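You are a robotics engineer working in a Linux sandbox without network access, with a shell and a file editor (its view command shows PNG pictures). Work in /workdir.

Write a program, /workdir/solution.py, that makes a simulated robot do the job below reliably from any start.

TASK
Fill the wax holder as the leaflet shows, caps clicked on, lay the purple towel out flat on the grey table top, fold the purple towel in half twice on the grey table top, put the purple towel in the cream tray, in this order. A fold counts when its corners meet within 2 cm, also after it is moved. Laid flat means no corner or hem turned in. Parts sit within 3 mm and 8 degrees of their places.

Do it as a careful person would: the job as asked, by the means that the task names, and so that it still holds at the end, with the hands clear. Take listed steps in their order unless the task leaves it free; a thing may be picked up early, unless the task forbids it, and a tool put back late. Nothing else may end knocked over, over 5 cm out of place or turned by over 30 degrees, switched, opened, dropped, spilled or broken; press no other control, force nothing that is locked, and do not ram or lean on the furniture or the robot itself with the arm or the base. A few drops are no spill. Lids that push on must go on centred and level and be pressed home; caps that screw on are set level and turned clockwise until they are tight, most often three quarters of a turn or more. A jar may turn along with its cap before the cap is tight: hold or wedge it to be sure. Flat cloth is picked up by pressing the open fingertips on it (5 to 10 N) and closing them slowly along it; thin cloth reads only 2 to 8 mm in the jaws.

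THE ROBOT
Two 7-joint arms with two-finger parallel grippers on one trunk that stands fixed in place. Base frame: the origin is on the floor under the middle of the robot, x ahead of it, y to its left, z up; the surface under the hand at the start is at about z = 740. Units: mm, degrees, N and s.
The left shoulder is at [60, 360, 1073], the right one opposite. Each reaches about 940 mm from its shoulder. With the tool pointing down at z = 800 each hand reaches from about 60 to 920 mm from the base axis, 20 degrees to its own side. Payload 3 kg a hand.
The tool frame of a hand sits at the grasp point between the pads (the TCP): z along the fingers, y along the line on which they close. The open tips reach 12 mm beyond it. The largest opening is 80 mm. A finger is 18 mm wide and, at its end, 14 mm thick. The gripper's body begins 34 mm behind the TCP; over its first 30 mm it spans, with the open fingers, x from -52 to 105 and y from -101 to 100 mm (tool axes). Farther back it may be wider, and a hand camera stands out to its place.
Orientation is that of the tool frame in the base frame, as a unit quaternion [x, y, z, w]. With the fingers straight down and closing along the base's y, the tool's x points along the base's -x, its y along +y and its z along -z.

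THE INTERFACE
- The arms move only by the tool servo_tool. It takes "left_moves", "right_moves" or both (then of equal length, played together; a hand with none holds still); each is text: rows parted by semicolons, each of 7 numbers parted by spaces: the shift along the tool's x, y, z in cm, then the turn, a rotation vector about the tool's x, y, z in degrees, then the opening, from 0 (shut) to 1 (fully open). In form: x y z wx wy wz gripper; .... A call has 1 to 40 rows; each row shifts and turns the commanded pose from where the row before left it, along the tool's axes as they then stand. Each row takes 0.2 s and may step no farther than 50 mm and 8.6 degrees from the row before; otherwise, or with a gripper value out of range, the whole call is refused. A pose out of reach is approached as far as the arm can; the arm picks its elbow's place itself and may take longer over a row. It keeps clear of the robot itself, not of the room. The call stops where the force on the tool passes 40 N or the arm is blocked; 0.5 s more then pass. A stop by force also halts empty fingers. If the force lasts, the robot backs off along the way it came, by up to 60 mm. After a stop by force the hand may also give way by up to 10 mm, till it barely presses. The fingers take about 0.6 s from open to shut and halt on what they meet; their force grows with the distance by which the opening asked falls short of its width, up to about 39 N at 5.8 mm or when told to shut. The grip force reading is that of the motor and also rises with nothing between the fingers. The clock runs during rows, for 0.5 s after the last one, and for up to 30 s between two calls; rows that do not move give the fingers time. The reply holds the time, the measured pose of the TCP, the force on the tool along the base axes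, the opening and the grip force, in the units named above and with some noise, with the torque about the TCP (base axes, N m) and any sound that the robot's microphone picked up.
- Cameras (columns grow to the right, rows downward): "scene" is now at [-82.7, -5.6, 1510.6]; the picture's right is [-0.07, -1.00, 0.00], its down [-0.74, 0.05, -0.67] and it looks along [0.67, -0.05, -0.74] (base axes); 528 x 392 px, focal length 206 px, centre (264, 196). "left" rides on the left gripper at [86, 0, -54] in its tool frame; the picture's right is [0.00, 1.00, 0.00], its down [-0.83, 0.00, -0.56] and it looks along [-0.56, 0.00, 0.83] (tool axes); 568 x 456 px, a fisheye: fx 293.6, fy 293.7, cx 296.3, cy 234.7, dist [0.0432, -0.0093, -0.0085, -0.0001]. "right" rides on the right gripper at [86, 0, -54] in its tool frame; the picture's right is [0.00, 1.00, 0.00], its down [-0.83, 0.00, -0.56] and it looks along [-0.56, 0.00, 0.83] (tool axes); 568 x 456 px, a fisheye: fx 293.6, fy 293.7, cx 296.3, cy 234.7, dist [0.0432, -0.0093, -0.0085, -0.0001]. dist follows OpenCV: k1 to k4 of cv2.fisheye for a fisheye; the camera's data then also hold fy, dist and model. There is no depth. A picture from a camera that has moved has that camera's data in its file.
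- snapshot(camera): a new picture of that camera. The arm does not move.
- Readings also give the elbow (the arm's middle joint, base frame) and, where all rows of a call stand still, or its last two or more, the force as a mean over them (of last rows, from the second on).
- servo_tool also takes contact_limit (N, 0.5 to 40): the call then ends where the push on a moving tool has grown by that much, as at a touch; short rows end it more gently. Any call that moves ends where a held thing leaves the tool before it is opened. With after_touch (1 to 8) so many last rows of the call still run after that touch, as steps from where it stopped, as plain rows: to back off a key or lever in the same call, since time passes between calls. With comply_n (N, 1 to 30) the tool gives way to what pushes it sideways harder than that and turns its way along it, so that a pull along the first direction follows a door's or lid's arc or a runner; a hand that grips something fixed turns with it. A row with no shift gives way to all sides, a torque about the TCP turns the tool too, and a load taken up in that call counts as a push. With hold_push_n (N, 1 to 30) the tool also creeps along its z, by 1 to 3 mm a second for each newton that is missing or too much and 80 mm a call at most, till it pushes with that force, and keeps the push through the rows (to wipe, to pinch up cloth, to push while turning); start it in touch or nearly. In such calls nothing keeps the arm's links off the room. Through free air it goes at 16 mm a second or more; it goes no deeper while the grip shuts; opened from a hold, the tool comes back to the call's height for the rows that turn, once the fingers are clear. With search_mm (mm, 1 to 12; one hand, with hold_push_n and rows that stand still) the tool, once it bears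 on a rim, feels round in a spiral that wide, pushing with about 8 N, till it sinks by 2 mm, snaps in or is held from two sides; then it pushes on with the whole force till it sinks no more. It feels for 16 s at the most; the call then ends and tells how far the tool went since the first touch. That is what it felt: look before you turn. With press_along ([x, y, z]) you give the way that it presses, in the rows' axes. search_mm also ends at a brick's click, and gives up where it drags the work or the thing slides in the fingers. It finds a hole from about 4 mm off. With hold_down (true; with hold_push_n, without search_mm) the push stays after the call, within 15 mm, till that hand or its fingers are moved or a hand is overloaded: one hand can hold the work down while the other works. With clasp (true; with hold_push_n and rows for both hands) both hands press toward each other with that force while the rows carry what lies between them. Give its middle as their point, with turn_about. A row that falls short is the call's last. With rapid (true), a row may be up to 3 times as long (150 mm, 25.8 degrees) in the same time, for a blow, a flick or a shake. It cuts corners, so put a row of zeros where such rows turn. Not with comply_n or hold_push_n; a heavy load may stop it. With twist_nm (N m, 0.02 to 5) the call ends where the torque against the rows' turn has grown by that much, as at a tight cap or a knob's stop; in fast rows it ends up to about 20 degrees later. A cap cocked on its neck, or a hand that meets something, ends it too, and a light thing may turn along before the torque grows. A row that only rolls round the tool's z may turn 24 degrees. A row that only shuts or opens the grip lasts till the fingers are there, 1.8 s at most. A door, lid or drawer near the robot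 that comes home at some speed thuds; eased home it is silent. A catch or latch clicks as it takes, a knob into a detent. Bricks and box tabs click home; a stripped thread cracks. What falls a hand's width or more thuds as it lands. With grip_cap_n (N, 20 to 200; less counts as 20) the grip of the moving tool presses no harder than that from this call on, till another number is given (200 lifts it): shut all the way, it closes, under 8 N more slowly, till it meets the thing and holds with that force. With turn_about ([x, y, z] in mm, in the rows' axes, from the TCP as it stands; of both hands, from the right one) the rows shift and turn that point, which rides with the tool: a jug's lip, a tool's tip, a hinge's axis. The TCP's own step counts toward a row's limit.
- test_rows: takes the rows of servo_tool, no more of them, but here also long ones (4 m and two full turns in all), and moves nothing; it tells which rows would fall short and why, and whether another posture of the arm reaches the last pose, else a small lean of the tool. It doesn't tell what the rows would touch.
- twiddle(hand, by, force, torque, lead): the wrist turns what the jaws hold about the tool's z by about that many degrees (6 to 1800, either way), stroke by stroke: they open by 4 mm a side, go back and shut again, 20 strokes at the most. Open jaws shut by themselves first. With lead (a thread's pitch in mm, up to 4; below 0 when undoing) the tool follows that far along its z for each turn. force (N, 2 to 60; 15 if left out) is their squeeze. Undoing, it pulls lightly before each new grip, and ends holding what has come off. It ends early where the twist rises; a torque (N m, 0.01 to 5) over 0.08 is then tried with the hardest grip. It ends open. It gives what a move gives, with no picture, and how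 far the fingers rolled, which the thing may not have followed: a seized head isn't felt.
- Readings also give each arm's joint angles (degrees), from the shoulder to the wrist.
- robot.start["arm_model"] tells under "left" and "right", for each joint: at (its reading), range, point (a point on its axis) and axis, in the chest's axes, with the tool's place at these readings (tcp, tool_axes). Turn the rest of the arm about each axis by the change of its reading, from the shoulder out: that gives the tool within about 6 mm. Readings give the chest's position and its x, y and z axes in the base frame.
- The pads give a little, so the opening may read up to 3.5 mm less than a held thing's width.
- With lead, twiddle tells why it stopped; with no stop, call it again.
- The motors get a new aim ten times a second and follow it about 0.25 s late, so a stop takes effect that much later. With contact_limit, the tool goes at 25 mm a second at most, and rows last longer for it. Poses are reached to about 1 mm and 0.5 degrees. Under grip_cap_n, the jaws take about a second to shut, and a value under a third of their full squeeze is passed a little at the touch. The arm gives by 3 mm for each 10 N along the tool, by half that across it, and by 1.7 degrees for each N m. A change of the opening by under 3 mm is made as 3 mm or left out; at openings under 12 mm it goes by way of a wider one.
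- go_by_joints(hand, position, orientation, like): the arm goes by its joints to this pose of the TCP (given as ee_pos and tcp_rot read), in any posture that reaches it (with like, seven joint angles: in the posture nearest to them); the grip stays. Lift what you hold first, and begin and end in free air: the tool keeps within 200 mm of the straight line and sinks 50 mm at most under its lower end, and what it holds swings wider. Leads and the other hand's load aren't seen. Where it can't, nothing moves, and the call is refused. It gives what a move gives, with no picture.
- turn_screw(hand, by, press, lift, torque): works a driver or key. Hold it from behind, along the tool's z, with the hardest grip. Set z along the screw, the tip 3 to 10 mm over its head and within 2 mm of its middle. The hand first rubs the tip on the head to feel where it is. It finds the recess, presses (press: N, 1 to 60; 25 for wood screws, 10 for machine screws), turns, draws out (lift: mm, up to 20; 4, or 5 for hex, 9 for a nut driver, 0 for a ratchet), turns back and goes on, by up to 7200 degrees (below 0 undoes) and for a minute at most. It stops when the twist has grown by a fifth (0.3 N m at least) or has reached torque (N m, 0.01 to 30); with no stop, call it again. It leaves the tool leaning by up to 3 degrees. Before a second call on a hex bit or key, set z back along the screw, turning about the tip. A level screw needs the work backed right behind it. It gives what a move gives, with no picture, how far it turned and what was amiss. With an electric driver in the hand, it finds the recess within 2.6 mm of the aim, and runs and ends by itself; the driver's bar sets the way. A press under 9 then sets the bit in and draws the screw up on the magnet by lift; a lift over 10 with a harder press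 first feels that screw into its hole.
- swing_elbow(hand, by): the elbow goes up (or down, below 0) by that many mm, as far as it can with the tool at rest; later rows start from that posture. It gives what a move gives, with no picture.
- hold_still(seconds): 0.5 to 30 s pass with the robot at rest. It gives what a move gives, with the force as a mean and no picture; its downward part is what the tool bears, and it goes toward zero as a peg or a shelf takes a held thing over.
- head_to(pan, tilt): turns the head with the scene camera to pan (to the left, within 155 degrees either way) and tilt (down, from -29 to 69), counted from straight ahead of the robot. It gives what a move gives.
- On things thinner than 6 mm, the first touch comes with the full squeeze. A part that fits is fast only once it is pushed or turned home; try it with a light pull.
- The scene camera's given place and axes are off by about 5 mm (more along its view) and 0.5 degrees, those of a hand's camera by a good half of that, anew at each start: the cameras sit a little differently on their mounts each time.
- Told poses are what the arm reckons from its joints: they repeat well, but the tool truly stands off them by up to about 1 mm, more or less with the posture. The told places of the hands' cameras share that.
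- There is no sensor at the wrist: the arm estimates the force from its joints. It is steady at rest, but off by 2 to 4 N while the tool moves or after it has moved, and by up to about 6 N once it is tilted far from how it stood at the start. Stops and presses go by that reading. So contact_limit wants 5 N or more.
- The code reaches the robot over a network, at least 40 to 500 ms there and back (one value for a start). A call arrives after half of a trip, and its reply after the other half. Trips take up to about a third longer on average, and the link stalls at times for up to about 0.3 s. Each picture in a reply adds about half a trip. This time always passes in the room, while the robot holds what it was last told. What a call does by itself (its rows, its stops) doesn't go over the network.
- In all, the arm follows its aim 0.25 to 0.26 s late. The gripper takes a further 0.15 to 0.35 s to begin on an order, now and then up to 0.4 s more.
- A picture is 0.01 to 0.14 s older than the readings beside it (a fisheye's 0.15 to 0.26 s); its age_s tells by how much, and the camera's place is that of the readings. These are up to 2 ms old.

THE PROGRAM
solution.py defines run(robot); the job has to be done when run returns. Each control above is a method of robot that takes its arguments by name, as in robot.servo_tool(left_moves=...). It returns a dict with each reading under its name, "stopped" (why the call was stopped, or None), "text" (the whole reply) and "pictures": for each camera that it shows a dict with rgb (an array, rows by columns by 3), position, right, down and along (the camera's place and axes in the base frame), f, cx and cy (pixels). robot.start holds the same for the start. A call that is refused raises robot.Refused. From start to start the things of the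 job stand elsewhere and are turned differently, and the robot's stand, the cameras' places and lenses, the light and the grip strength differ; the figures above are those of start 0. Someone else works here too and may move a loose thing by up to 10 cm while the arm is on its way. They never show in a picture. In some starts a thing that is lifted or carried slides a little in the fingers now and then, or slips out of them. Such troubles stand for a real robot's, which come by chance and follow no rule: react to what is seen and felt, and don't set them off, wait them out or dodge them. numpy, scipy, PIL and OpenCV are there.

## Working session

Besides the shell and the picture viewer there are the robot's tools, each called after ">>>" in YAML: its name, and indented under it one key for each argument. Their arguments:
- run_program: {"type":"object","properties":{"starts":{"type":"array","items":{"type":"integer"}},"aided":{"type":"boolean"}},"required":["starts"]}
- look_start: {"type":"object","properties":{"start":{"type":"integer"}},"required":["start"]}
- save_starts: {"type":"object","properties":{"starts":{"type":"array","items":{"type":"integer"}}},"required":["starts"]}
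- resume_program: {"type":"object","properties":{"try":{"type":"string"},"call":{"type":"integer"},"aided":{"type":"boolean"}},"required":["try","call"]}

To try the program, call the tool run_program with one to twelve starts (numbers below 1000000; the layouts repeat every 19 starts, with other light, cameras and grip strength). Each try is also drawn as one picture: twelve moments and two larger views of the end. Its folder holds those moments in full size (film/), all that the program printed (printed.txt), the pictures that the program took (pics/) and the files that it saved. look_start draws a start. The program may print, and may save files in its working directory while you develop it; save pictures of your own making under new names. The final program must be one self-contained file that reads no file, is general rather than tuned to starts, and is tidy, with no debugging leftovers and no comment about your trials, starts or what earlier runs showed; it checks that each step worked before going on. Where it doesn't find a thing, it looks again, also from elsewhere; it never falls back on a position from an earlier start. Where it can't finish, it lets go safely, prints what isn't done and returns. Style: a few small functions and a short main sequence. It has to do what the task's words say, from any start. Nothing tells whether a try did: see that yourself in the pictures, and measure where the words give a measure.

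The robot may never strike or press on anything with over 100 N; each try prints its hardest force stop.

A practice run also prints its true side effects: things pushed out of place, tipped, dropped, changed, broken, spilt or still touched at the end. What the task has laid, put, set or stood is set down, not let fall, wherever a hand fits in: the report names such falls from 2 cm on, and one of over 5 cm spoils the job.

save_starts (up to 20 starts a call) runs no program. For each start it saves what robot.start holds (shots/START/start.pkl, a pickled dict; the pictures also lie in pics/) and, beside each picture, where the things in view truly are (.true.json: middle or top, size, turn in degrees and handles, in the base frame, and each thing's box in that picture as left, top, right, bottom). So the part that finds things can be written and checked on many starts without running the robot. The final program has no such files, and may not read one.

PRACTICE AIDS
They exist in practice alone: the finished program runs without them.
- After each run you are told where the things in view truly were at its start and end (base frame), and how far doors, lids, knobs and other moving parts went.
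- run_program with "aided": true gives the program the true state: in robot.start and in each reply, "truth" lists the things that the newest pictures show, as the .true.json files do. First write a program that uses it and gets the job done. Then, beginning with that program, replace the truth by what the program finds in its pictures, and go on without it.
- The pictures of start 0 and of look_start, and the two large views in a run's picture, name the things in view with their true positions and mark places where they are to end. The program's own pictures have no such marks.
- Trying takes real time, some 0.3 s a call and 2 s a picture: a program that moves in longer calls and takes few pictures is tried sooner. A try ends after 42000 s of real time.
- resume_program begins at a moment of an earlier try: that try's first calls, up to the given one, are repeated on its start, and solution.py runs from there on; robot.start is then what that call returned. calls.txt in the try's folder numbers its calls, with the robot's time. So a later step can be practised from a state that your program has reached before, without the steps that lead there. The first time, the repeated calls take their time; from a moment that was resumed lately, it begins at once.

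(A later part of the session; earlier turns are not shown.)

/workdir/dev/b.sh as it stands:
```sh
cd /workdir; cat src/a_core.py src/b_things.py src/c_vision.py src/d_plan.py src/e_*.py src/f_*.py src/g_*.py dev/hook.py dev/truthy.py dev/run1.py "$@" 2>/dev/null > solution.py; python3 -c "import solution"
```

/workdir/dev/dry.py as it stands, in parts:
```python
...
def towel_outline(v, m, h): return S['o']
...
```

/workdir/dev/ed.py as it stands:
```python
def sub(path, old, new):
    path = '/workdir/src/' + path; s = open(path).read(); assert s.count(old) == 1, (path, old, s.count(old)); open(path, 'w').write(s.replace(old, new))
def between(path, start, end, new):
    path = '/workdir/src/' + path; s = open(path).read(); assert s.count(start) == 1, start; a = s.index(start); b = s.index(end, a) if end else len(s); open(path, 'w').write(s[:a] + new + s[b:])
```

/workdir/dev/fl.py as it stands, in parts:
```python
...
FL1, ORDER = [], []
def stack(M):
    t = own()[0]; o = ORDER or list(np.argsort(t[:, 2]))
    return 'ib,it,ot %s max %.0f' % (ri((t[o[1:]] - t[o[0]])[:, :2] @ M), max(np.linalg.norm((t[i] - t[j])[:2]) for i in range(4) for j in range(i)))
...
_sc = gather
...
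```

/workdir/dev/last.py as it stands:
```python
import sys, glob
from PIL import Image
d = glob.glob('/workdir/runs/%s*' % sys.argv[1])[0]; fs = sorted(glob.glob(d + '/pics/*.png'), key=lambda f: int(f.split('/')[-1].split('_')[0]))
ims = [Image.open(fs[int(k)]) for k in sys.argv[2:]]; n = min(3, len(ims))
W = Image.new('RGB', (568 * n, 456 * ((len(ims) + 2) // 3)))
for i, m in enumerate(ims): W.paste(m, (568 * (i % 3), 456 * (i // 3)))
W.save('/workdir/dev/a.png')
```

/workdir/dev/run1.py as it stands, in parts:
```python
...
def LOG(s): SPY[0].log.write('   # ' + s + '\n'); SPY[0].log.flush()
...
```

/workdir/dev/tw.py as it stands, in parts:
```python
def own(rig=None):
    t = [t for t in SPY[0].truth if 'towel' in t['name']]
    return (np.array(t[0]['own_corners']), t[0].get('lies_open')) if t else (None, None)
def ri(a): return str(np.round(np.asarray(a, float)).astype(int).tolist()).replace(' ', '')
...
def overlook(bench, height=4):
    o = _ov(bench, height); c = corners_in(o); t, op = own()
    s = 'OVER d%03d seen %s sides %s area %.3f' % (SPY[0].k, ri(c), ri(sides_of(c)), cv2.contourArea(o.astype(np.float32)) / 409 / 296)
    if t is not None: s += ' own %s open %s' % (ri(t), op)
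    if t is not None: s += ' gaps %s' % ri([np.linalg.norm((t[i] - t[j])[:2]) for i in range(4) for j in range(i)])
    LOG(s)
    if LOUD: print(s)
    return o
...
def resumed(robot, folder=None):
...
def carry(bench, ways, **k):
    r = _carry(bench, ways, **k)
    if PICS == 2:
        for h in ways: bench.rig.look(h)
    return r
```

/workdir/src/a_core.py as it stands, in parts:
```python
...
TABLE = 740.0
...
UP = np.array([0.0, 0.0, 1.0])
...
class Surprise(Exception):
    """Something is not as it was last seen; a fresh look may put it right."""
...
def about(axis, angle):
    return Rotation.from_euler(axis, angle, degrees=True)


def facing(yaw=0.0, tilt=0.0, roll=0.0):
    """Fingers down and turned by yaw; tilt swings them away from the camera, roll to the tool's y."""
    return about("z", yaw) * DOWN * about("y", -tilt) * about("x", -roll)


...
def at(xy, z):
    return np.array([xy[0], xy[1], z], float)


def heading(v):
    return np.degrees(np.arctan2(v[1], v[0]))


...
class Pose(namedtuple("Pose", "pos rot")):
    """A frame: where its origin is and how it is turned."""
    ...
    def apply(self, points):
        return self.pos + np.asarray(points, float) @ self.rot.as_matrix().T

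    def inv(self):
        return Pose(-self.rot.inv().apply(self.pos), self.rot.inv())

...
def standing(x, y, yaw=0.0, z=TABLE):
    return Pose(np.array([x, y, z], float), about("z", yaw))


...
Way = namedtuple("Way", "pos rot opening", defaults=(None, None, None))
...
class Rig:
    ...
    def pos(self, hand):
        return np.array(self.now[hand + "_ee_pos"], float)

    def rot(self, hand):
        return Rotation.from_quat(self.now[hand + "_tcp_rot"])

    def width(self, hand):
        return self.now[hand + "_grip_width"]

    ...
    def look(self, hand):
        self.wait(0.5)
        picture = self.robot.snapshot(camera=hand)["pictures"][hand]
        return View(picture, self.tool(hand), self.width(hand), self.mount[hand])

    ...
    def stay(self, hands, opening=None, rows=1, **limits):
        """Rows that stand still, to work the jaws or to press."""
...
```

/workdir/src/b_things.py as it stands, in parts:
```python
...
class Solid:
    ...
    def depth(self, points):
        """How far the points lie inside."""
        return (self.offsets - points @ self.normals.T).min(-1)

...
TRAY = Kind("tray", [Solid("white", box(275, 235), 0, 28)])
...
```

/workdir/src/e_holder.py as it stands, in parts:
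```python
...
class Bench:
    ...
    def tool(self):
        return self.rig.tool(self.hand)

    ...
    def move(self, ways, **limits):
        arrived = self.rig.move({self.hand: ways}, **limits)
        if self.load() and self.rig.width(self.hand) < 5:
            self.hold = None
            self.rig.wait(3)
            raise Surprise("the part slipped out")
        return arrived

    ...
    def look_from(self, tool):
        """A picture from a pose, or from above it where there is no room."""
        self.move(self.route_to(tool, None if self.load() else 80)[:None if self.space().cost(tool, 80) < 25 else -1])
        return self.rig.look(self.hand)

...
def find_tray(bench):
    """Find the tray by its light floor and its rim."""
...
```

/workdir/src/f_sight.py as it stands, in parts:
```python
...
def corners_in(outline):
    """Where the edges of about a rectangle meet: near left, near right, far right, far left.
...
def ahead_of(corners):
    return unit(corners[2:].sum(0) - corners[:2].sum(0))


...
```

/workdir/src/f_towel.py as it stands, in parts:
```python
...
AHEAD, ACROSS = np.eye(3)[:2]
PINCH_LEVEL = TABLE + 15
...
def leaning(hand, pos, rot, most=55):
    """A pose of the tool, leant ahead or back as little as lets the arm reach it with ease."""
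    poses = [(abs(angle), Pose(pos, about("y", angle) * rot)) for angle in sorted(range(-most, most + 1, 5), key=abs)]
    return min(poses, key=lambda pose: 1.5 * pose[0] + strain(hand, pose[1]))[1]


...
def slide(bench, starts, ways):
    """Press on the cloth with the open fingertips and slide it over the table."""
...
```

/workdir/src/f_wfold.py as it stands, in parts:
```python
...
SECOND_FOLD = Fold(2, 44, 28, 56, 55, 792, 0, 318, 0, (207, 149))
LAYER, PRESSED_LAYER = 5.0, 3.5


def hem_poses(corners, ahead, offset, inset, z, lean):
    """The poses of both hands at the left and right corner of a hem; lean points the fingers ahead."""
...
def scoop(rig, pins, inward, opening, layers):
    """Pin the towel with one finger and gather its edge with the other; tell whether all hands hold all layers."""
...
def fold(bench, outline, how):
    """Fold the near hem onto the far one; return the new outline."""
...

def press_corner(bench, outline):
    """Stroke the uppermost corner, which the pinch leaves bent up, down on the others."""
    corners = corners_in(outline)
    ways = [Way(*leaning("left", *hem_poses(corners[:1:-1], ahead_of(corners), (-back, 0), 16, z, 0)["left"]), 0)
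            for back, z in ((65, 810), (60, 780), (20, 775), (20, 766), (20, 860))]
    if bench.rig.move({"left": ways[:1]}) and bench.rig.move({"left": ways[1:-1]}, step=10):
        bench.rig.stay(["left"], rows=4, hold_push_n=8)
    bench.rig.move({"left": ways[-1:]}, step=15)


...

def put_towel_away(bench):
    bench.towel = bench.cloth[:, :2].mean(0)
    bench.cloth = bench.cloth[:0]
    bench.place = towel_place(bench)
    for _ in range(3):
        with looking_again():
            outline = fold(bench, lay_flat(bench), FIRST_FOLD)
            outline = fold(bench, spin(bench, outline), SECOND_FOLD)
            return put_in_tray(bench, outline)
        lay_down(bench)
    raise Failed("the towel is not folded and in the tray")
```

>>> resume_program:
  try: "049_start171"
  call: 517
  aided: true

```text
start 171: the program ran to its end; ended at 1084 s after 82 calls; force stops 0; side effects: none; picture: runs/092_start171/film.png
truly, at the start (base frame, mm): wooden holder middle [481.0, 319.0, 757.0], turned -90.0 degrees; yellow wax cartridge middle [759.0, 122.0, 800.0], turned 152.0 degrees; pink wax cartridge middle [592.0, 348.0, 800.0], turned -95.0 degrees; green oil bottle middle [751.0, 357.0, 788.0], turned -103.0 degrees; blue talc shaker middle [667.0, 192.0, 780.0], turned 85.0 degrees; cartridge cap middle [614.0, 282.0, 753.0], turned -4.0 degrees; cartridge cap middle [600.0, 142.0, 753.0], turned -19.0 degrees; talc cap middle [625.0, 460.0, 748.0], turned -159.0 degrees; purple towel middle [575.0, -109.0, 766.0], its own corners [[517.0, -181.0, 743.0], [609.0, -105.0, 742.0], [653.0, 21.0, 756.0], [438.0, -98.0, 744.0]], 27% lying open; grey table top top [760.0, -50.0, 740.0], turned -90.0 degrees; cream tray inside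 top [565.0, -385.0, 744.0], turned -90.0 degrees; cream tray middle [565.0, -385.0, 754.0], turned -90.0 degrees; waxing leaflet middle [933.0, 91.0, 873.0], turned -82.0 degrees
truly, at the end (base frame, mm): wooden holder middle [481.0, 319.0, 757.0], turned -90.0 degrees; yellow wax cartridge middle [514.0, 355.0, 806.0], turned 90.0 degrees; pink wax cartridge middle [514.0, 283.0, 806.0], turned -90.0 degrees; green oil bottle middle [454.0, 354.0, 794.0], turned -59.0 degrees; blue talc shaker middle [456.0, 282.0, 786.0], turned -179.0 degrees; cartridge cap middle [514.0, 355.0, 859.0], turned 90.0 degrees; cartridge cap middle [514.0, 283.0, 859.0], turned -90.0 degrees; talc cap middle [456.0, 282.0, 825.0], turned -33.0 degrees; purple towel middle [563.0, -9.0, 754.0], its own corners [[482.0, 65.0, 747.0], [464.0, 64.0, 746.0], [462.0, 47.0, 771.0], [481.0, 60.0, 743.0]], 26% lying open; grey table top top [760.0, -50.0, 740.0], turned -90.0 degrees; cream tray inside top [565.0, -385.0, 744.0], turned -90.0 degrees; cream tray middle [565.0, -385.0, 754.0], turned -90.0 degrees; waxing leaflet middle [933.0, 91.0, 873.0], turned -82.0 degrees
F2 w[6.5, 14.3] pre far[11,0] near[10,5] | L251 seen[11,2] mid[10,-2] end[-43,-14] moved[0,0] | ib,it,ot [[10,-2],[6,14],[-12,7]] max 24
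   True False True [-11,188,-1]
pat lateral ib,it,ot [[8,-3],[4,14],[-13,12]] max 26 z [3,8,4,19] [197,146,203,152] [612,16] 5 call 42
spun ib,it,ot [[8,-3],[3,13],[-15,12]] max 27 z [3,8,5,20] [147,203,142,208] [563,-11] 87 call 56
   True True True [6,129,-1]
pat along ib,it,ot [[6,-3],[5,14],[-14,12]] max 25 z [3,7,5,21] [144,206,142,209] [562,-11] 87 call 69
   True True True [6,116,0]
pat along ib,it,ot [[5,-1],[3,17],[-14,18]] max 27 z [3,7,6,31] [142,207,142,210] [561,-10] 86 call 82
```

```bash
cd /workdir && cp -r src bak/src_092 && PYTHONPATH=dev python3 - <<'E'
from ed import *
between('f_wfold.py', 'def press_corner', 'def put_towel_away', '''def stack_frame(bench):
    """The tray's frame, with x toward the open side of the twice folded towel and y toward its hems."""
    return bench.tray * standing(0, 0, -90, 0)


def see_stack(bench):
    """Look down on the twice folded towel; return its outline."""
    view = bench.look_from(leaning("right", at(bench.towel, 960), facing(90, -20)))
    outline = towel_outline([view], bench.towel, 4 * LAYER)
    bench.towel = outline.mean(0)
    return outline


def square_up(bench, outline, axis, wall):
    """Push the towel by its fold against a wall of the tray, which evens up the layers; return its outline."""
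    rig, frame, toward = bench.rig, stack_frame(bench), np.eye(2)[axis]
    points = frame.inv().apply(np.insert(outline, 2, TABLE, axis=1))[:, :2]
    start = np.where(toward, points.min(0) - 14, points.max(0) - 68)
    end = np.where(toward, wall - SQUEEZED[axis], start)

    def ways(*stops):
        return {"right": [Way(frame.apply(at(*stop)), frame.rot * facing(180 - 90 * axis), 60) for stop in stops]}

    low = 18.5 if wall > 0 else 15
    if rig.move(ways((start, 110), (start, 50))):
        rig.move(ways((start, low)), step=5, contact_limit=6)
        if rig.pos("right")[2] < TABLE + low + 4:
            rig.move(ways((end, low)), step=5, contact_limit=10)
            rig.move(ways((end - 25 * toward, low + 1)), step=8)
    rig.move({"right": [Way(at(rig.pos("right"), 850))]}, step=15)
    return see_stack(bench)


def turn_to_tray(bench, outline):
    """Slide the twice folded towel beside the tray, its open side toward it; return its outline."""
    corners, frame = corners_in(outline), stack_frame(bench)
    start = Pose(at(corners.mean(0), PINCH_LEVEL + 14), facing(heading(ahead_of(corners)) + 90))
    beside = frame.apply([-TRAY_HALF[0] - 140, 0, 0])
    clear = np.array([beside[0], max(beside[1], start.pos[1])])
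    slide(bench, {"right": start}, {"right": [Way(clear, start.rot), Way(beside, frame.rot * facing(90))]})
    bench.towel = beside[:2]
    return see_stack(bench)


def draw_flat(bench):
    """Open the right hand with its outer finger at rest, so that the inner one draws the gathered edge flat."""
    rig = bench.rig
    rig.stay(["right"], rows=4, hold_push_n=5)
    ways = [Way(rig.tool("right").apply([0, by, 0]), opening=min(80, 20 + 2 * by)) for by in range(2, 37, 2)]
    rig.move({"right": ways}, hold_push_n=5)
    rig.move({"right": [Way(rig.pos("right") + 90 * UP)]}, step=15)


def gather(bench, outline):
    """Take the folded towel by its hems with the right hand; tell whether all layers are held."""
    rig, corners = bench.rig, corners_in(outline)
    turn = about("z", heading(ahead_of(corners)))
    rig.move({"right": [Way(at(corners[2], 895) + turn.apply([-36, 48, 0]), turn * facing(90), 80)]})
    corner = corners_in(towel_outline([rig.look("right")], bench.towel, 3 * LAYER))[2]
    if not np.allclose(corner, corners[2], atol=15):
        return False
    if scoop(rig, {"right": Pose(at(corner, TABLE) + turn.apply([-76, 48, 0]), turn * facing(90))}, -turn.apply(AHEAD), 80, 4):
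        return True
    rig.move({"right": [Way(rig.pos("right") + 8 * UP, turn * facing(90))]})
    draw_flat(bench)


def lay_in_tray(bench):
    """Lift the gathered towel and trail it into the tray."""
    frame, start = stack_frame(bench), bench.rig.pos("right")
    lift = [Way(at(start - inward * AHEAD, z)) for inward, z in ((5, 805), (60, 905), (120, 990))]
    lay = [Way(*leaning("right", at(frame.apply([40, 105 - inward, 0]), z), frame.rot * facing(180)))
           for inward, z in ((170, 990), (170, 905), (110, 850), (50, 805), (0, 776))]
    carry(bench, {"right": lift + lay}, turn=6)
    draw_flat(bench)
    bench.towel = bench.tray.pos[:2]


def put_in_tray(bench, outline):
    find_tray(bench)
    outline = square_up(bench, turn_to_tray(bench, outline), 0, -TRAY_HALF[0])
    for _ in range(3):
        if gather(bench, outline):
            lay_in_tray(bench)
        outline = see_stack(bench)
        if not is_folded(outline, SECOND_FOLD):
            raise Surprise("the towel has come unfolded")
        if TRAY.solids[0].depth(bench.tray.inv().apply(np.insert(outline, 2, TABLE + 10, axis=1))).min() > -3:
            for axis in (1, 0):
                outline = square_up(bench, outline, axis, TRAY_HALF[axis] - 3)
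            return
    raise Surprise("the towel is not in the tray")


''')
sub('f_wfold.py', 'LAYER, PRESSED_LAYER = 5.0, 3.5\n', 'LAYER, PRESSED_LAYER = 5.0, 3.5\nTRAY_HALF = (117.5, 137.5)\nSQUEEZED = (136, 188)  # from a wall to the fingertips that push the folded towel against it\n')
E
cat dev/ed.py; grep -n "def look_from" -A14 src/e_holder.py; cat >> dev/fl.py <<'E'
def TRAYM(bench): return stack_frame(bench).rot.as_matrix()[:2, :2]
def gather(bench, outline):
    r = _sc(bench, outline); s = 'SCOOP %s w %.1f' % (r, bench.rig.width('right')); r or print(s); LOG(s); return r
put_in_tray = _pit
_ss = see_stack
def see_stack(bench):
    import sys; o = _ss(bench); t = own()[0]; f = stack_frame(bench); p = f.inv().apply(np.insert(o, 2, 740, axis=1))[:, :2]
    if t is not None: s = ' %s %s z%s %s%s' % (sys._getframe(1).f_code.co_name[:6], stack(TRAYM(bench)), ri(t[ORDER or slice(None), 2] - t[:, 2].min())[3:-1], ri(p.min(0)), ri(p.max(0))); print(s); LOG(s)
    return o
E
cat > dev/x18.py <<'E'
def is_folded(o, h): return True
def run(robot):
    bench = resumed(robot); rig = bench.rig; bench.towel = (rig.pos('left') + rig.pos('right'))[:2] / 2
    try: put_in_tray(bench, fold(bench, overlook(bench, 10), SECOND_FOLD._replace(length=326, aside=12)))
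    except Surprise as e: print(repr(e))
E
sh dev/b.sh dev/tw.py dev/fl.py dev/x18.py
```

```text
def sub(path, old, new):
    path = '/workdir/src/' + path; s = open(path).read(); assert s.count(old) == 1, (path, old, s.count(old)); open(path, 'w').write(s.replace(old, new))
def between(path, start, end, new):
    path = '/workdir/src/' + path; s = open(path).read(); assert s.count(start) == 1, start; a = s.index(start); b = s.index(end, a) if end else len(s); open(path, 'w').write(s[:a] + new + s[b:])
94:    def look_from(self, tool):
95-        """A picture from a pose, or from above it where there is no room."""
96-        self.move(self.route_to(tool, None if self.load() else 80)[:None if self.space().cost(tool, 80) < 25 else -1])
97-        return self.rig.look(self.hand)
98-
99-    def views_from(self, stations, height=HIGH):
100-        return [self.look_from(Pose(at(place, height), facing(yaw, tilt))) for *place, yaw, tilt in stations]
101-
102-
103-def calibrated(views, holder, things=(), slack=ON_TABLE):
104-    """Learn how a camera sits on its hand from its views of the holder; return the holder's pose."""
105-    for _ in range(3):
106-        holder, score, _ = fit(views, HOLDER, holder, things, slack, calibrate=True)
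107-    if score > 0.5:
108-        return holder
```

>>> resume_program:
  try: "049_start171"
  call: 517
  aided: true

```text
start 171: the program ran to its end; ended at 1123 s after 87 calls; force stops 1, the hardest at 44 N; side effects: none; picture: runs/093_start171/film.png
truly, at the start (base frame, mm): wooden holder middle [481.0, 319.0, 757.0], turned -90.0 degrees; yellow wax cartridge middle [759.0, 122.0, 800.0], turned 152.0 degrees; pink wax cartridge middle [592.0, 348.0, 800.0], turned -95.0 degrees; green oil bottle middle [751.0, 357.0, 788.0], turned -103.0 degrees; blue talc shaker middle [667.0, 192.0, 780.0], turned 85.0 degrees; cartridge cap middle [614.0, 282.0, 753.0], turned -4.0 degrees; cartridge cap middle [600.0, 142.0, 753.0], turned -19.0 degrees; talc cap middle [625.0, 460.0, 748.0], turned -159.0 degrees; purple towel middle [575.0, -109.0, 766.0], its own corners [[517.0, -181.0, 743.0], [609.0, -105.0, 742.0], [653.0, 21.0, 756.0], [438.0, -98.0, 744.0]], 27% lying open; grey table top top [760.0, -50.0, 740.0], turned -90.0 degrees; cream tray inside top [565.0, -385.0, 744.0], turned -90.0 degrees; cream tray middle [565.0, -385.0, 754.0], turned -90.0 degrees; waxing leaflet middle [933.0, 91.0, 873.0], turned -82.0 degrees
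truly, at the end (base frame, mm): wooden holder middle [481.0, 319.0, 757.0], turned -90.0 degrees; yellow wax cartridge middle [514.0, 355.0, 806.0], turned 90.0 degrees; pink wax cartridge middle [514.0, 283.0, 806.0], turned -90.0 degrees; green oil bottle middle [454.0, 354.0, 794.0], turned -59.0 degrees; blue talc shaker middle [456.0, 282.0, 786.0], turned -179.0 degrees; cartridge cap middle [514.0, 355.0, 859.0], turned 90.0 degrees; cartridge cap middle [514.0, 283.0, 859.0], turned -90.0 degrees; talc cap middle [456.0, 282.0, 825.0], turned -33.0 degrees; purple towel middle [603.0, -426.0, 758.0], its own corners [[688.0, -497.0, 758.0], [696.0, -494.0, 754.0], [691.0, -484.0, 774.0], [697.0, -493.0, 747.0]], 23% lying open; grey table top top [760.0, -50.0, 740.0], turned -90.0 degrees; cream tray inside top [565.0, -385.0, 744.0], turned -90.0 degrees; cream tray middle [565.0, -385.0, 754.0], turned -90.0 degrees
F2 w[6.0, 14.6] pre far[11,0] near[10,5] | L254 seen[11,2] mid[9,-2] end[-40,-15] moved[1,0] | ib,it,ot [[8,-2],[3,12],[-16,-1]] max 24
 turn_t ib,it,ot [[8,-2],[2,12],[-15,-2]] max 23 z6,7,18 [-343,-106][-180,106]
 square ib,it,ot [[0,-4],[1,10],[-9,0]] max 14 z6,11,34 [-283,-128][-119,96]
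 put_in ib,it,ot [[3,-13],[-3,6],[-11,-10]] max 20 z15,22,30 [-51,-108][109,112]
 square ib,it,ot [[2,-5],[-1,0],[-15,0]] max 18 z18,12,33 [-48,-60][111,143]
 square ib,it,ot [[4,-9],[1,-1],[-9,-6]] max 13 z11,7,27 [-32,-66][114,141]
```

```bash
cd /workdir && grep -B3 -A1 "passed its limit" runs/093*/log.txt | cut -c1-250 | sed 's/ j\[[^]]*\]//g'; python3 dev/last.py 093 -6 -5 -4 -3 -2 -1
```

```text
11 servo_tool {} | l n3 [435.5,67.0,780.7] F[3.3,0.1,-1.7] w55.6/0.1 | r n3 [440.9,-84.2,780.8] F[1.3,-2.0,0.6] w55.6/0.2 t965.4 []
12 servo_tool {'contact_limit': 10} | l n5 [434.6,67.7,757.3] F[2.3,2.0,0.9] w55.6/0.7 | r n5 [440.1,-83.9,757.3] F[0.6,-1.4,2.5] w55.9/0.4 t967.5 ["stopped in row 5 (right hand): the force on the t
13 servo_tool {'hold_push_n': 9} | l n4 [435.0,67.8,756.5] F[0.3,3.3,9.6] w55.6/0.8 | r n4 [440.2,-83.8,756.8] F[0.4,-2.6,9.4] w55.9/0.1 t969.0 []
14 servo_tool {'hold_push_n': 9} | l n10 [436.9,67.6,756.5] F[0.2,1.9,3.0] w43.9/0.1 | r n10 [443.3,-84.0,757.1] F[1.1,-1.7,3.4] w43.9/0.2 t970.3 ['stopped in row 3 (left hand): the force on the too
15 servo_tool {} | l n1 [438.6,66.5,759.9] F[4.4,1.7,8.8] w6.8/22.6 | r n1 [443.2,-83.0,757.7] F[0.7,0.8,4.6] w14.8/28.9 t973.0 []
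```

View /workdir/dev/a.png

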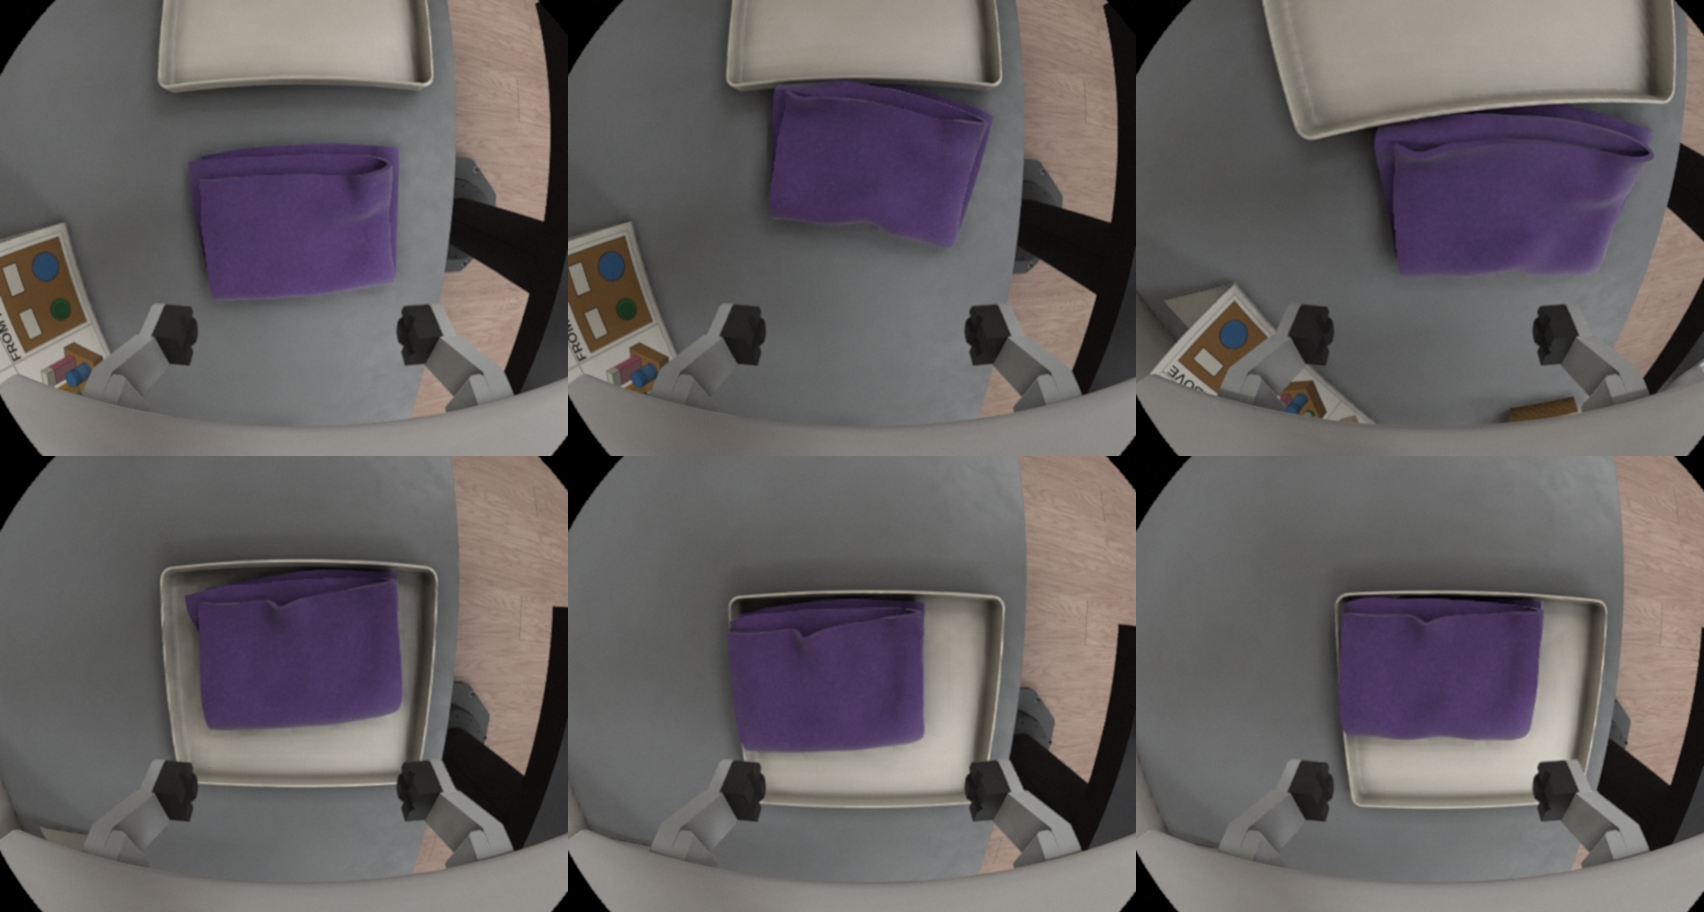

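```bash
cd /workdir && PYTHONPATH=dev python3 - <<'E'
from ed import *
between('f_wfold.py', 'def square_up', 'def turn_to_tray', '''def bounds_of(bench, outline):
    """The least and the greatest x and y of an outline in the tray's frame."""
    points = stack_frame(bench).inv().apply(np.insert(outline, 2, TABLE, axis=1))[:, :2]
    return points.min(0), points.max(0)


def square_up(bench, outline, axis, wall):
    """Push the towel by its fold against a wall of the tray, which evens up the layers; return its outline."""
    rig, frame, toward = bench.rig, stack_frame(bench), np.eye(2)[axis]
    least, most = bounds_of(bench, outline)
    start = np.where(toward, least - 14, (least + most) / 2 + 8)
    end = np.where(toward, wall - SQUEEZED[axis], start)

    def ways(*stops):
        return {"right": [Way(frame.apply(at(*stop)), frame.rot * facing(180 - 90 * axis), 80 - 20 * axis) for stop in stops]}

    low = 18.5 if wall > 0 else 15
    if rig.move(ways((start, 110), (start, 50))):
        rig.move(ways((start, low)), step=5, contact_limit=6)
        if rig.pos("right")[2] < TABLE + low + 4:
            rig.move(ways((end, low)), step=5, contact_limit=10)
            rig.move(ways((end - 25 * toward, low + 1)), step=8)
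    rig.move({"right": [Way(at(rig.pos("right"), 850))]}, step=15)
    return see_stack(bench)


def press_corner(bench, outline, wall):
    """Stroke the uppermost corner, which may stand up, down on the others; return the towel's outline."""
    rig, frame = bench.rig, stack_frame(bench)
    corner = np.minimum(bounds_of(bench, outline)[1], [wall, TRAY_HALF[1] - 3]) - [14, 20]
    ways = [Way(frame.apply(at(corner - back, z + 4 * (wall > 0))), frame.rot * facing(180), 0)
            for back, z in ((40, 90), (40, 42), (0, 37), (0, 26))]
    if rig.move({"right": ways[:2]}):
        rig.move({"right": ways[2:]}, step=5, contact_limit=8)
        rig.stay(["right"], rows=4, hold_push_n=8)
    rig.move({"right": [Way(at(rig.pos("right"), 850))]}, step=15)
    return see_stack(bench)


''')
sub('f_wfold.py', 'SQUEEZED = (136, 188)', 'SQUEEZED = (128, 188)')
sub('f_wfold.py', '''0, -TRAY_HALF[0])
''', '''0, -TRAY_HALF[0])
    outline = press_corner(bench, outline, -TRAY_HALF[0])
''')
sub('f_wfold.py', '''TRAY_HALF[axis] - 3)
            return
''', '''TRAY_HALF[axis] - 3)
            return press_corner(bench, outline, TRAY_HALF[0] - 3)
''')
E
sh dev/b.sh dev/tw.py dev/fl.py dev/x18.py
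```

```text
(no output)
```

>>> resume_program:
  try: "049_start171"
  call: 517
  aided: true

```text
start 171: the program ran to its end; ended at 1152 s after 101 calls; force stops 0; side effects: none; picture: runs/094_start171/film.png
truly, at the start (base frame, mm): wooden holder middle [481.0, 319.0, 757.0], turned -90.0 degrees; yellow wax cartridge middle [759.0, 122.0, 800.0], turned 152.0 degrees; pink wax cartridge middle [592.0, 348.0, 800.0], turned -95.0 degrees; green oil bottle middle [751.0, 357.0, 788.0], turned -103.0 degrees; blue talc shaker middle [667.0, 192.0, 780.0], turned 85.0 degrees; cartridge cap middle [614.0, 282.0, 753.0], turned -4.0 degrees; cartridge cap middle [600.0, 142.0, 753.0], turned -19.0 degrees; talc cap middle [625.0, 460.0, 748.0], turned -159.0 degrees; purple towel middle [575.0, -109.0, 766.0], its own corners [[517.0, -181.0, 743.0], [609.0, -105.0, 742.0], [653.0, 21.0, 756.0], [438.0, -98.0, 744.0]], 27% lying open; grey table top top [760.0, -50.0, 740.0], turned -90.0 degrees; cream tray inside top [565.0, -385.0, 744.0], turned -90.0 degrees; cream tray middle [565.0, -385.0, 754.0], turned -90.0 degrees; waxing leaflet middle [933.0, 91.0, 873.0], turned -82.0 degrees
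truly, at the end (base frame, mm): wooden holder middle [481.0, 319.0, 757.0], turned -90.0 degrees; yellow wax cartridge middle [514.0, 355.0, 806.0], turned 90.0 degrees; pink wax cartridge middle [514.0, 283.0, 806.0], turned -90.0 degrees; green oil bottle middle [454.0, 354.0, 794.0], turned -59.0 degrees; blue talc shaker middle [456.0, 282.0, 786.0], turned -179.0 degrees; cartridge cap middle [514.0, 355.0, 859.0], turned 90.0 degrees; cartridge cap middle [514.0, 283.0, 859.0], turned -90.0 degrees; talc cap middle [456.0, 282.0, 825.0], turned -33.0 degrees; purple towel middle [603.0, -441.0, 757.0], its own corners [[687.0, -513.0, 751.0], [695.0, -511.0, 751.0], [695.0, -494.0, 758.0], [695.0, -500.0, 747.0]], 24% lying open; grey table top top [760.0, -50.0, 740.0], turned -90.0 degrees; cream tray inside top [567.0, -397.0, 744.0], turned -92.0 degrees; cream tray middle [567.0, -397.0, 754.0], turned -92.0 degrees
F2 w[5.7, 14.8] pre far[11,0] near[10,5] | L252 seen[12,2] mid[9,-1] end[-41,-15] moved[0,0] | ib,it,ot [[10,-1],[8,11],[-10,5]] max 21
 turn_t ib,it,ot [[9,-1],[7,10],[-12,4]] max 22 z5,8,18 [-337,-108][-180,103]
 square ib,it,ot [[4,-2],[8,10],[-1,5]] max 13 z5,11,46 [-252,-116][-119,105]
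 press_ ib,it,ot [[16,2],[23,20],[25,25]] max 35 z0,0,33 [-252,-100][-103,119]
 put_in ib,it,ot [[13,-14],[10,1],[-4,-1]] max 21 z3,6,16 [-45,-105][107,105]
 square ib,it,ot [[14,-7],[8,-1],[-6,0]] max 21 z7,5,15 [-46,-59][112,141]
 square ib,it,ot [[12,-8],[10,-1],[-3,0]] max 17 z3,4,15 [-20,-70][129,138]
 press_ ib,it,ot [[13,-8],[11,0],[-6,0]] max 21 z4,4,11 [-21,-66][129,140]
```

```bash
cd /workdir && grep -v "^ \|snapshot\|hold_still\|^REL\|^OVER" runs/094*/log.txt | sed -n '28,75p' | sed 's/ j\[[^]]*\]//g; s/servo_tool //; s/: the force on the tool changed.*//' | cut -c1-130; python3 dev/last.py 094 -7 -6 -4 -3 -2 -1
```

```text
50 {'contact_limit': 10} | r n22 [569.8,-140.1,754.8] F[0.4,-1.9,-0.1] w80.1/0.0 t1046.3 []
51 {} | r n4 [570.9,-114.9,756.1] F[-1.4,-0.7,-0.2] w80.1/0.2 t1047.8 []
52 {} | r n7 [569.5,-114.5,849.4] F[0.7,0.2,0.3] w80.1/0.0 t1049.9 []
53 {} | r n10 [561.4,-129.1,960.6] F[-0.2,-0.4,-0.3] w80.1/0.0 t1052.7 []
56 {} | r n7 [609.8,-212.0,782.2] F[1.0,-2.4,0.7] w0.0/23.5 t1056.3 []
57 {'contact_limit': 8} | r n15 [650.6,-252.4,769.1] F[-0.6,-0.9,7.0] w0.0/23.4 t1060.2 []
58 {'hold_push_n': 8} | r n4 [650.7,-252.3,768.7] F[0.0,-0.2,7.1] w0.0/23.4 t1061.6 []
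59 {} | r n6 [649.0,-251.7,847.7] F[1.2,0.4,-0.3] w0.0/23.3 t1063.5 []
60 {} | r n11 [560.1,-203.5,959.9] F[-0.3,-0.3,0.0] w80.1/0.0 t1067.2 []
63 {} | r n4 [643.8,-230.8,895.7] F[-0.8,-1.7,2.0] w80.1/0.1 t1070.3 []
66 {} | r n4 [647.1,-229.4,785.2] F[-0.5,-1.2,1.2] w80.1/0.0 t1073.4 []
67 {'contact_limit': 10} | r n6 [646.1,-229.7,760.6] F[-2.0,-1.5,4.1] w80.1/0.1 t1075.3 []
68 {'hold_push_n': 9} | r n4 [645.9,-229.7,760.2] F[-1.8,-1.8,9.6] w80.1/0.0 t1076.8 []
69 {'hold_push_n': 9} | r n16 [617.6,-227.0,763.6] F[0.3,-0.7,9.9] w14.3/28.4 t1080.9 []
70 {} | r n1 [617.4,-227.1,763.5] F[0.5,-0.3,10.5] w14.3/28.5 t1081.8 []
71 {} | r n40 [582.5,-424.9,827.2] F[0.1,-0.8,0.7] w13.8/26.6 t1090.5 []
72 {} | r n7 [670.2,-425.0,776.3] F[-0.5,-1.4,2.0] w13.8/26.1 t1092.7 []
73 {'hold_push_n': 5} | r n4 [670.2,-425.4,773.7] F[0.6,-1.6,2.7] w13.8/25.9 t1094.2 []
74 {'hold_push_n': 5} | r n18 [635.4,-425.1,770.5] F[2.7,-1.4,3.5] w79.8/0.0 t1098.5 []
75 {} | r n6 [634.0,-425.1,858.4] F[0.7,-1.4,-0.2] w80.1/0.0 t1100.4 []
76 {} | r n9 [564.6,-385.5,959.9] F[1.2,-1.4,0.4] w80.1/0.0 t1102.9 []
79 {} | r n16 [446.2,-424.3,791.1] F[0.4,-2.7,1.7] w60.1/0.0 t1108.4 []
80 {'contact_limit': 6} | r n7 [446.5,-424.0,757.4] F[-0.4,-1.3,1.5] w60.1/0.0 t1110.7 []
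81 {'contact_limit': 10} | r n14 [512.4,-424.0,758.8] F[-1.3,-1.4,1.1] w60.1/0.1 t1114.2 []
82 {} | r n4 [487.2,-423.7,760.3] F[0.5,-0.5,0.5] w60.1/0.0 t1115.7 []
83 {} | r n6 [486.9,-423.5,850.1] F[-1.4,-1.8,-1.1] w60.1/0.0 t1117.6 []
84 {} | r n21 [565.3,-415.3,959.6] F[0.9,0.3,0.2] w80.1/0.1 t1122.9 []
87 {} | r n7 [614.8,-324.1,791.3] F[0.1,-1.6,1.2] w80.1/0.1 t1126.6 []
88 {'contact_limit': 6} | r n7 [613.5,-325.7,757.1] F[1.4,-2.6,0.7] w80.1/0.1 t1128.7 []
89 {'contact_limit': 10} | r n10 [614.6,-370.9,758.1] F[-0.4,0.9,-0.5] w80.1/0.1 t1131.4 []
90 {} | r n4 [614.9,-347.3,760.2] F[0.7,-2.7,0.9] w80.1/0.0 t1132.9 []
91 {} | r n6 [613.9,-347.1,849.8] F[1.3,-1.9,0.3] w80.1/0.1 t1134.8 []
92 {} | r n10 [606.1,-415.8,960.0] F[0.5,-0.8,-2.5] w80.1/0.1 t1137.5 []
95 {} | r n6 [639.6,-445.3,785.9] F[0.5,-2.5,0.1] w0.0/21.3 t1141.0 []
96 {'contact_limit': 8} | r n15 [680.6,-485.6,771.7] F[-1.4,-0.9,5.7] w0.0/21.6 t1144.7 []
97 {'hold_push_n': 8} | r n4 [680.8,-485.7,770.8] F[-2.0,-0.6,7.2] w0.0/20.1 t1146.2 []
98 {} | r n6 [679.8,-485.3,846.6] F[0.4,-0.7,-0.3] w0.0/20.9 t1148.1 []
99 {} | r n10 [600.3,-438.6,961.4] F[-0.4,-1.0,-0.1] w79.6/0.0 t1150.8 []
```

View /workdir/dev/a.png

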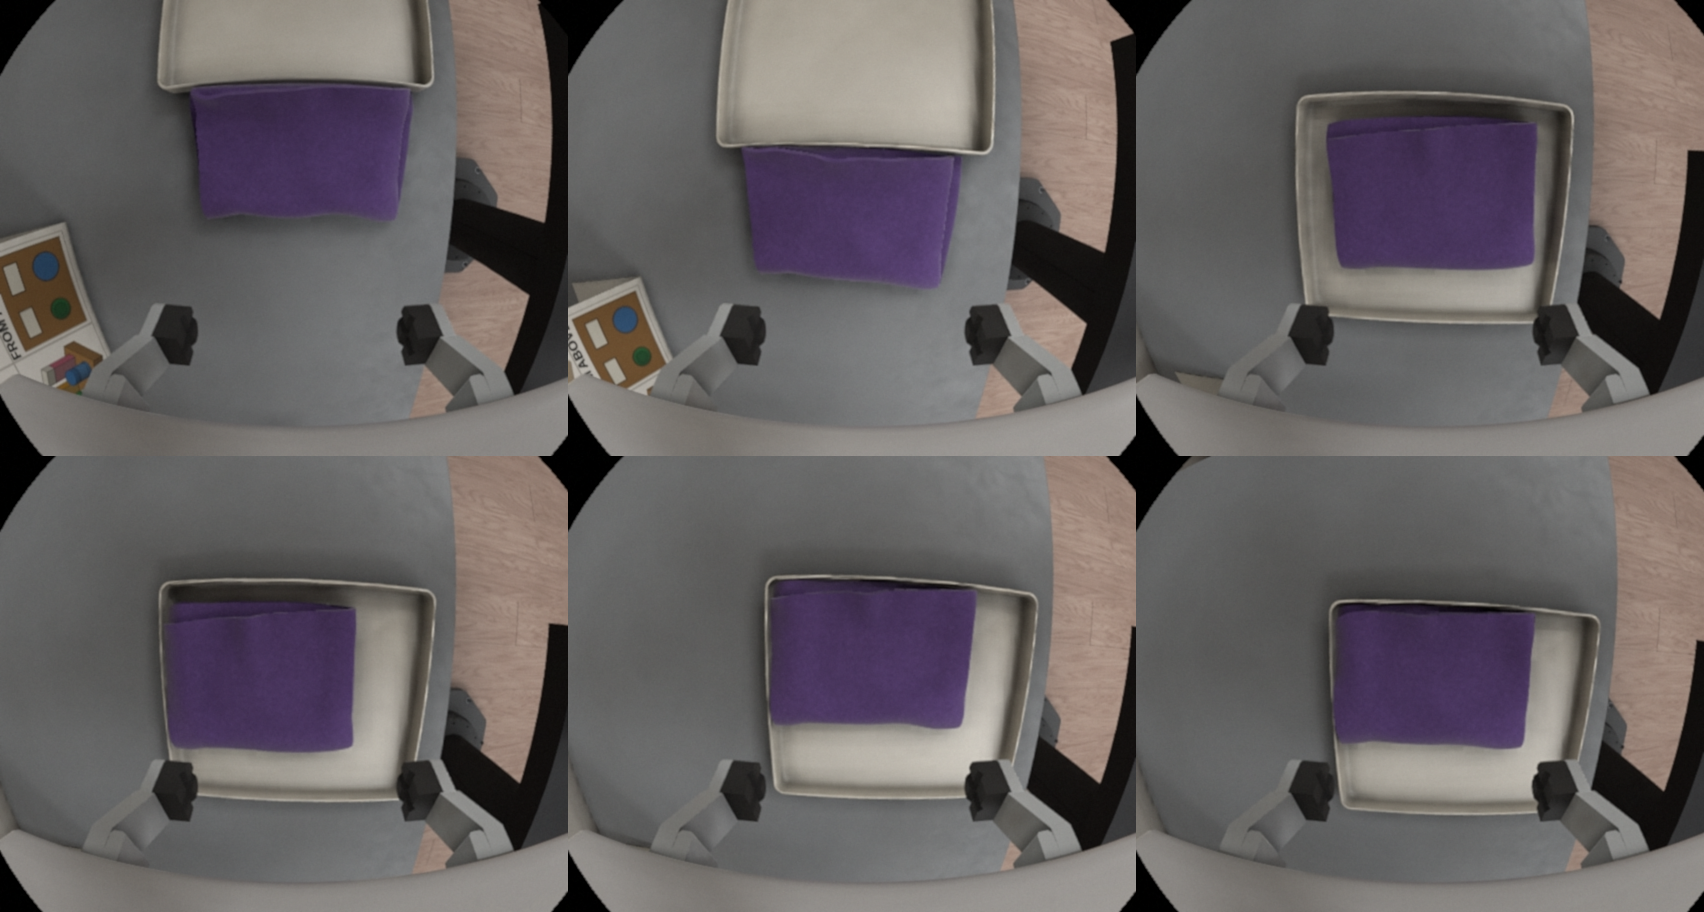

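```bash
cd /workdir && cat > dev/x19.py <<'E'
def is_folded(o, h): return True
def side_view(bench, o):
    f = stack_frame(bench); c = bounds_of(bench, o)[1]
    rig = bench.rig; rig.move({'right': [Way(f.apply([c[0] - 35, c[1] + 45, z]), f.rot * facing(270, 12), 80) for z in (130, 50)]}); rig.look('right'); rig.move({'right': [Way(at(rig.pos('right'), 860))]})
def run(robot):
    global SQUEEZED
    bench = resumed(robot); rig = bench.rig; bench.towel = (rig.pos('left') + rig.pos('right'))[:2] / 2
    try:
        o = fold(bench, overlook(bench, 10), SECOND_FOLD._replace(length=326, aside=12)); find_tray(bench); o = turn_to_tray(bench, o); side_view(bench, o)
        for D in (143, 138, 133, 128, 122):
            SQUEEZED = (D, 188); o = square_up(bench, o, 0, -TRAY_HALF[0]); side_view(bench, o)
    except Surprise as e: print(repr(e))
E
sh dev/b.sh dev/tw.py dev/fl.py dev/x19.py
```

```text
(no output)
```

>>> resume_program:
  try: "049_start171"
  call: 517
  aided: true

```text
start 171: the program ran to its end; ended at 1159 s after 111 calls; force stops 0; side effects: none; picture: runs/095_start171/film.png
truly, at the start (base frame, mm): wooden holder middle [481.0, 319.0, 757.0], turned -90.0 degrees; yellow wax cartridge middle [759.0, 122.0, 800.0], turned 152.0 degrees; pink wax cartridge middle [592.0, 348.0, 800.0], turned -95.0 degrees; green oil bottle middle [751.0, 357.0, 788.0], turned -103.0 degrees; blue talc shaker middle [667.0, 192.0, 780.0], turned 85.0 degrees; cartridge cap middle [614.0, 282.0, 753.0], turned -4.0 degrees; cartridge cap middle [600.0, 142.0, 753.0], turned -19.0 degrees; talc cap middle [625.0, 460.0, 748.0], turned -159.0 degrees; purple towel middle [575.0, -109.0, 766.0], its own corners [[517.0, -181.0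, 743.0], [609.0, -105.0, 742.0], [653.0, 21.0, 756.0], [438.0, -98.0, 744.0]], 27% lying open; grey table top top [760.0, -50.0, 740.0], turned -90.0 degrees; cream tray inside top [565.0, -385.0, 744.0], turned -90.0 degrees; cream tray middle [565.0, -385.0, 754.0], turned -90.0 degrees; waxing leaflet middle [933.0, 91.0, 873.0], turned -82.0 degrees
truly, at the end (base frame, mm): wooden holder middle [481.0, 319.0, 757.0], turned -90.0 degrees; yellow wax cartridge middle [514.0, 355.0, 806.0], turned 90.0 degrees; pink wax cartridge middle [514.0, 283.0, 806.0], turned -90.0 degrees; green oil bottle middle [454.0, 354.0, 794.0], turned -59.0 degrees; blue talc shaker middle [456.0, 282.0, 786.0], turned -179.0 degrees; cartridge cap middle [514.0, 355.0, 859.0], turned 90.0 degrees; cartridge cap middle [514.0, 283.0, 859.0], turned -90.0 degrees; talc cap middle [456.0, 282.0, 825.0], turned -33.0 degrees; purple towel middle [560.0, -207.0, 755.0], its own corners [[650.0, -262.0, 749.0], [666.0, -265.0, 754.0], [661.0, -252.0, 790.0], [652.0, -259.0, 743.0]], 23% lying open; grey table top top [760.0, -50.0, 740.0], turned -90.0 degrees; cream tray inside top [565.0, -385.0, 744.0], turned -90.0 degrees; cream tray middle [565.0, -385.0, 754.0], turned -90.0 degrees; waxing leaflet middle [933.0, 91.0, 873.0], turned -82.0 degrees
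F2 w[6.5, 14.6] pre far[11,0] near[10,5] | L252 seen[11,4] mid[10,-1] end[-42,-13] moved[1,1] | ib,it,ot [[9,-2],[3,14],[-15,7]] max 26
 turn_t ib,it,ot [[9,-2],[3,13],[-15,8]] max 26 z6,6,16 [-338,-105][-181,105]
 square ib,it,ot [[4,-2],[4,14],[-12,9]] max 19 z5,6,17 [-263,-114][-120,101]
 square ib,it,ot [[2,-2],[2,14],[-12,9]] max 18 z5,10,25 [-259,-114][-119,105]
 square ib,it,ot [[0,-2],[1,14],[-11,9]] max 16 z5,10,28 [-257,-114][-119,105]
 square ib,it,ot [[1,-2],[4,14],[-5,9]] max 16 z6,11,35 [-252,-115][-120,107]
 square ib,it,ot [[3,-2],[6,14],[-7,9]] max 16 z6,11,47 [-249,-116][-120,109]
```

```bash
cd /workdir && python3 dev/last.py 095 -11 -9 -7 -5 -3 -1
```

```text
(no output)
```

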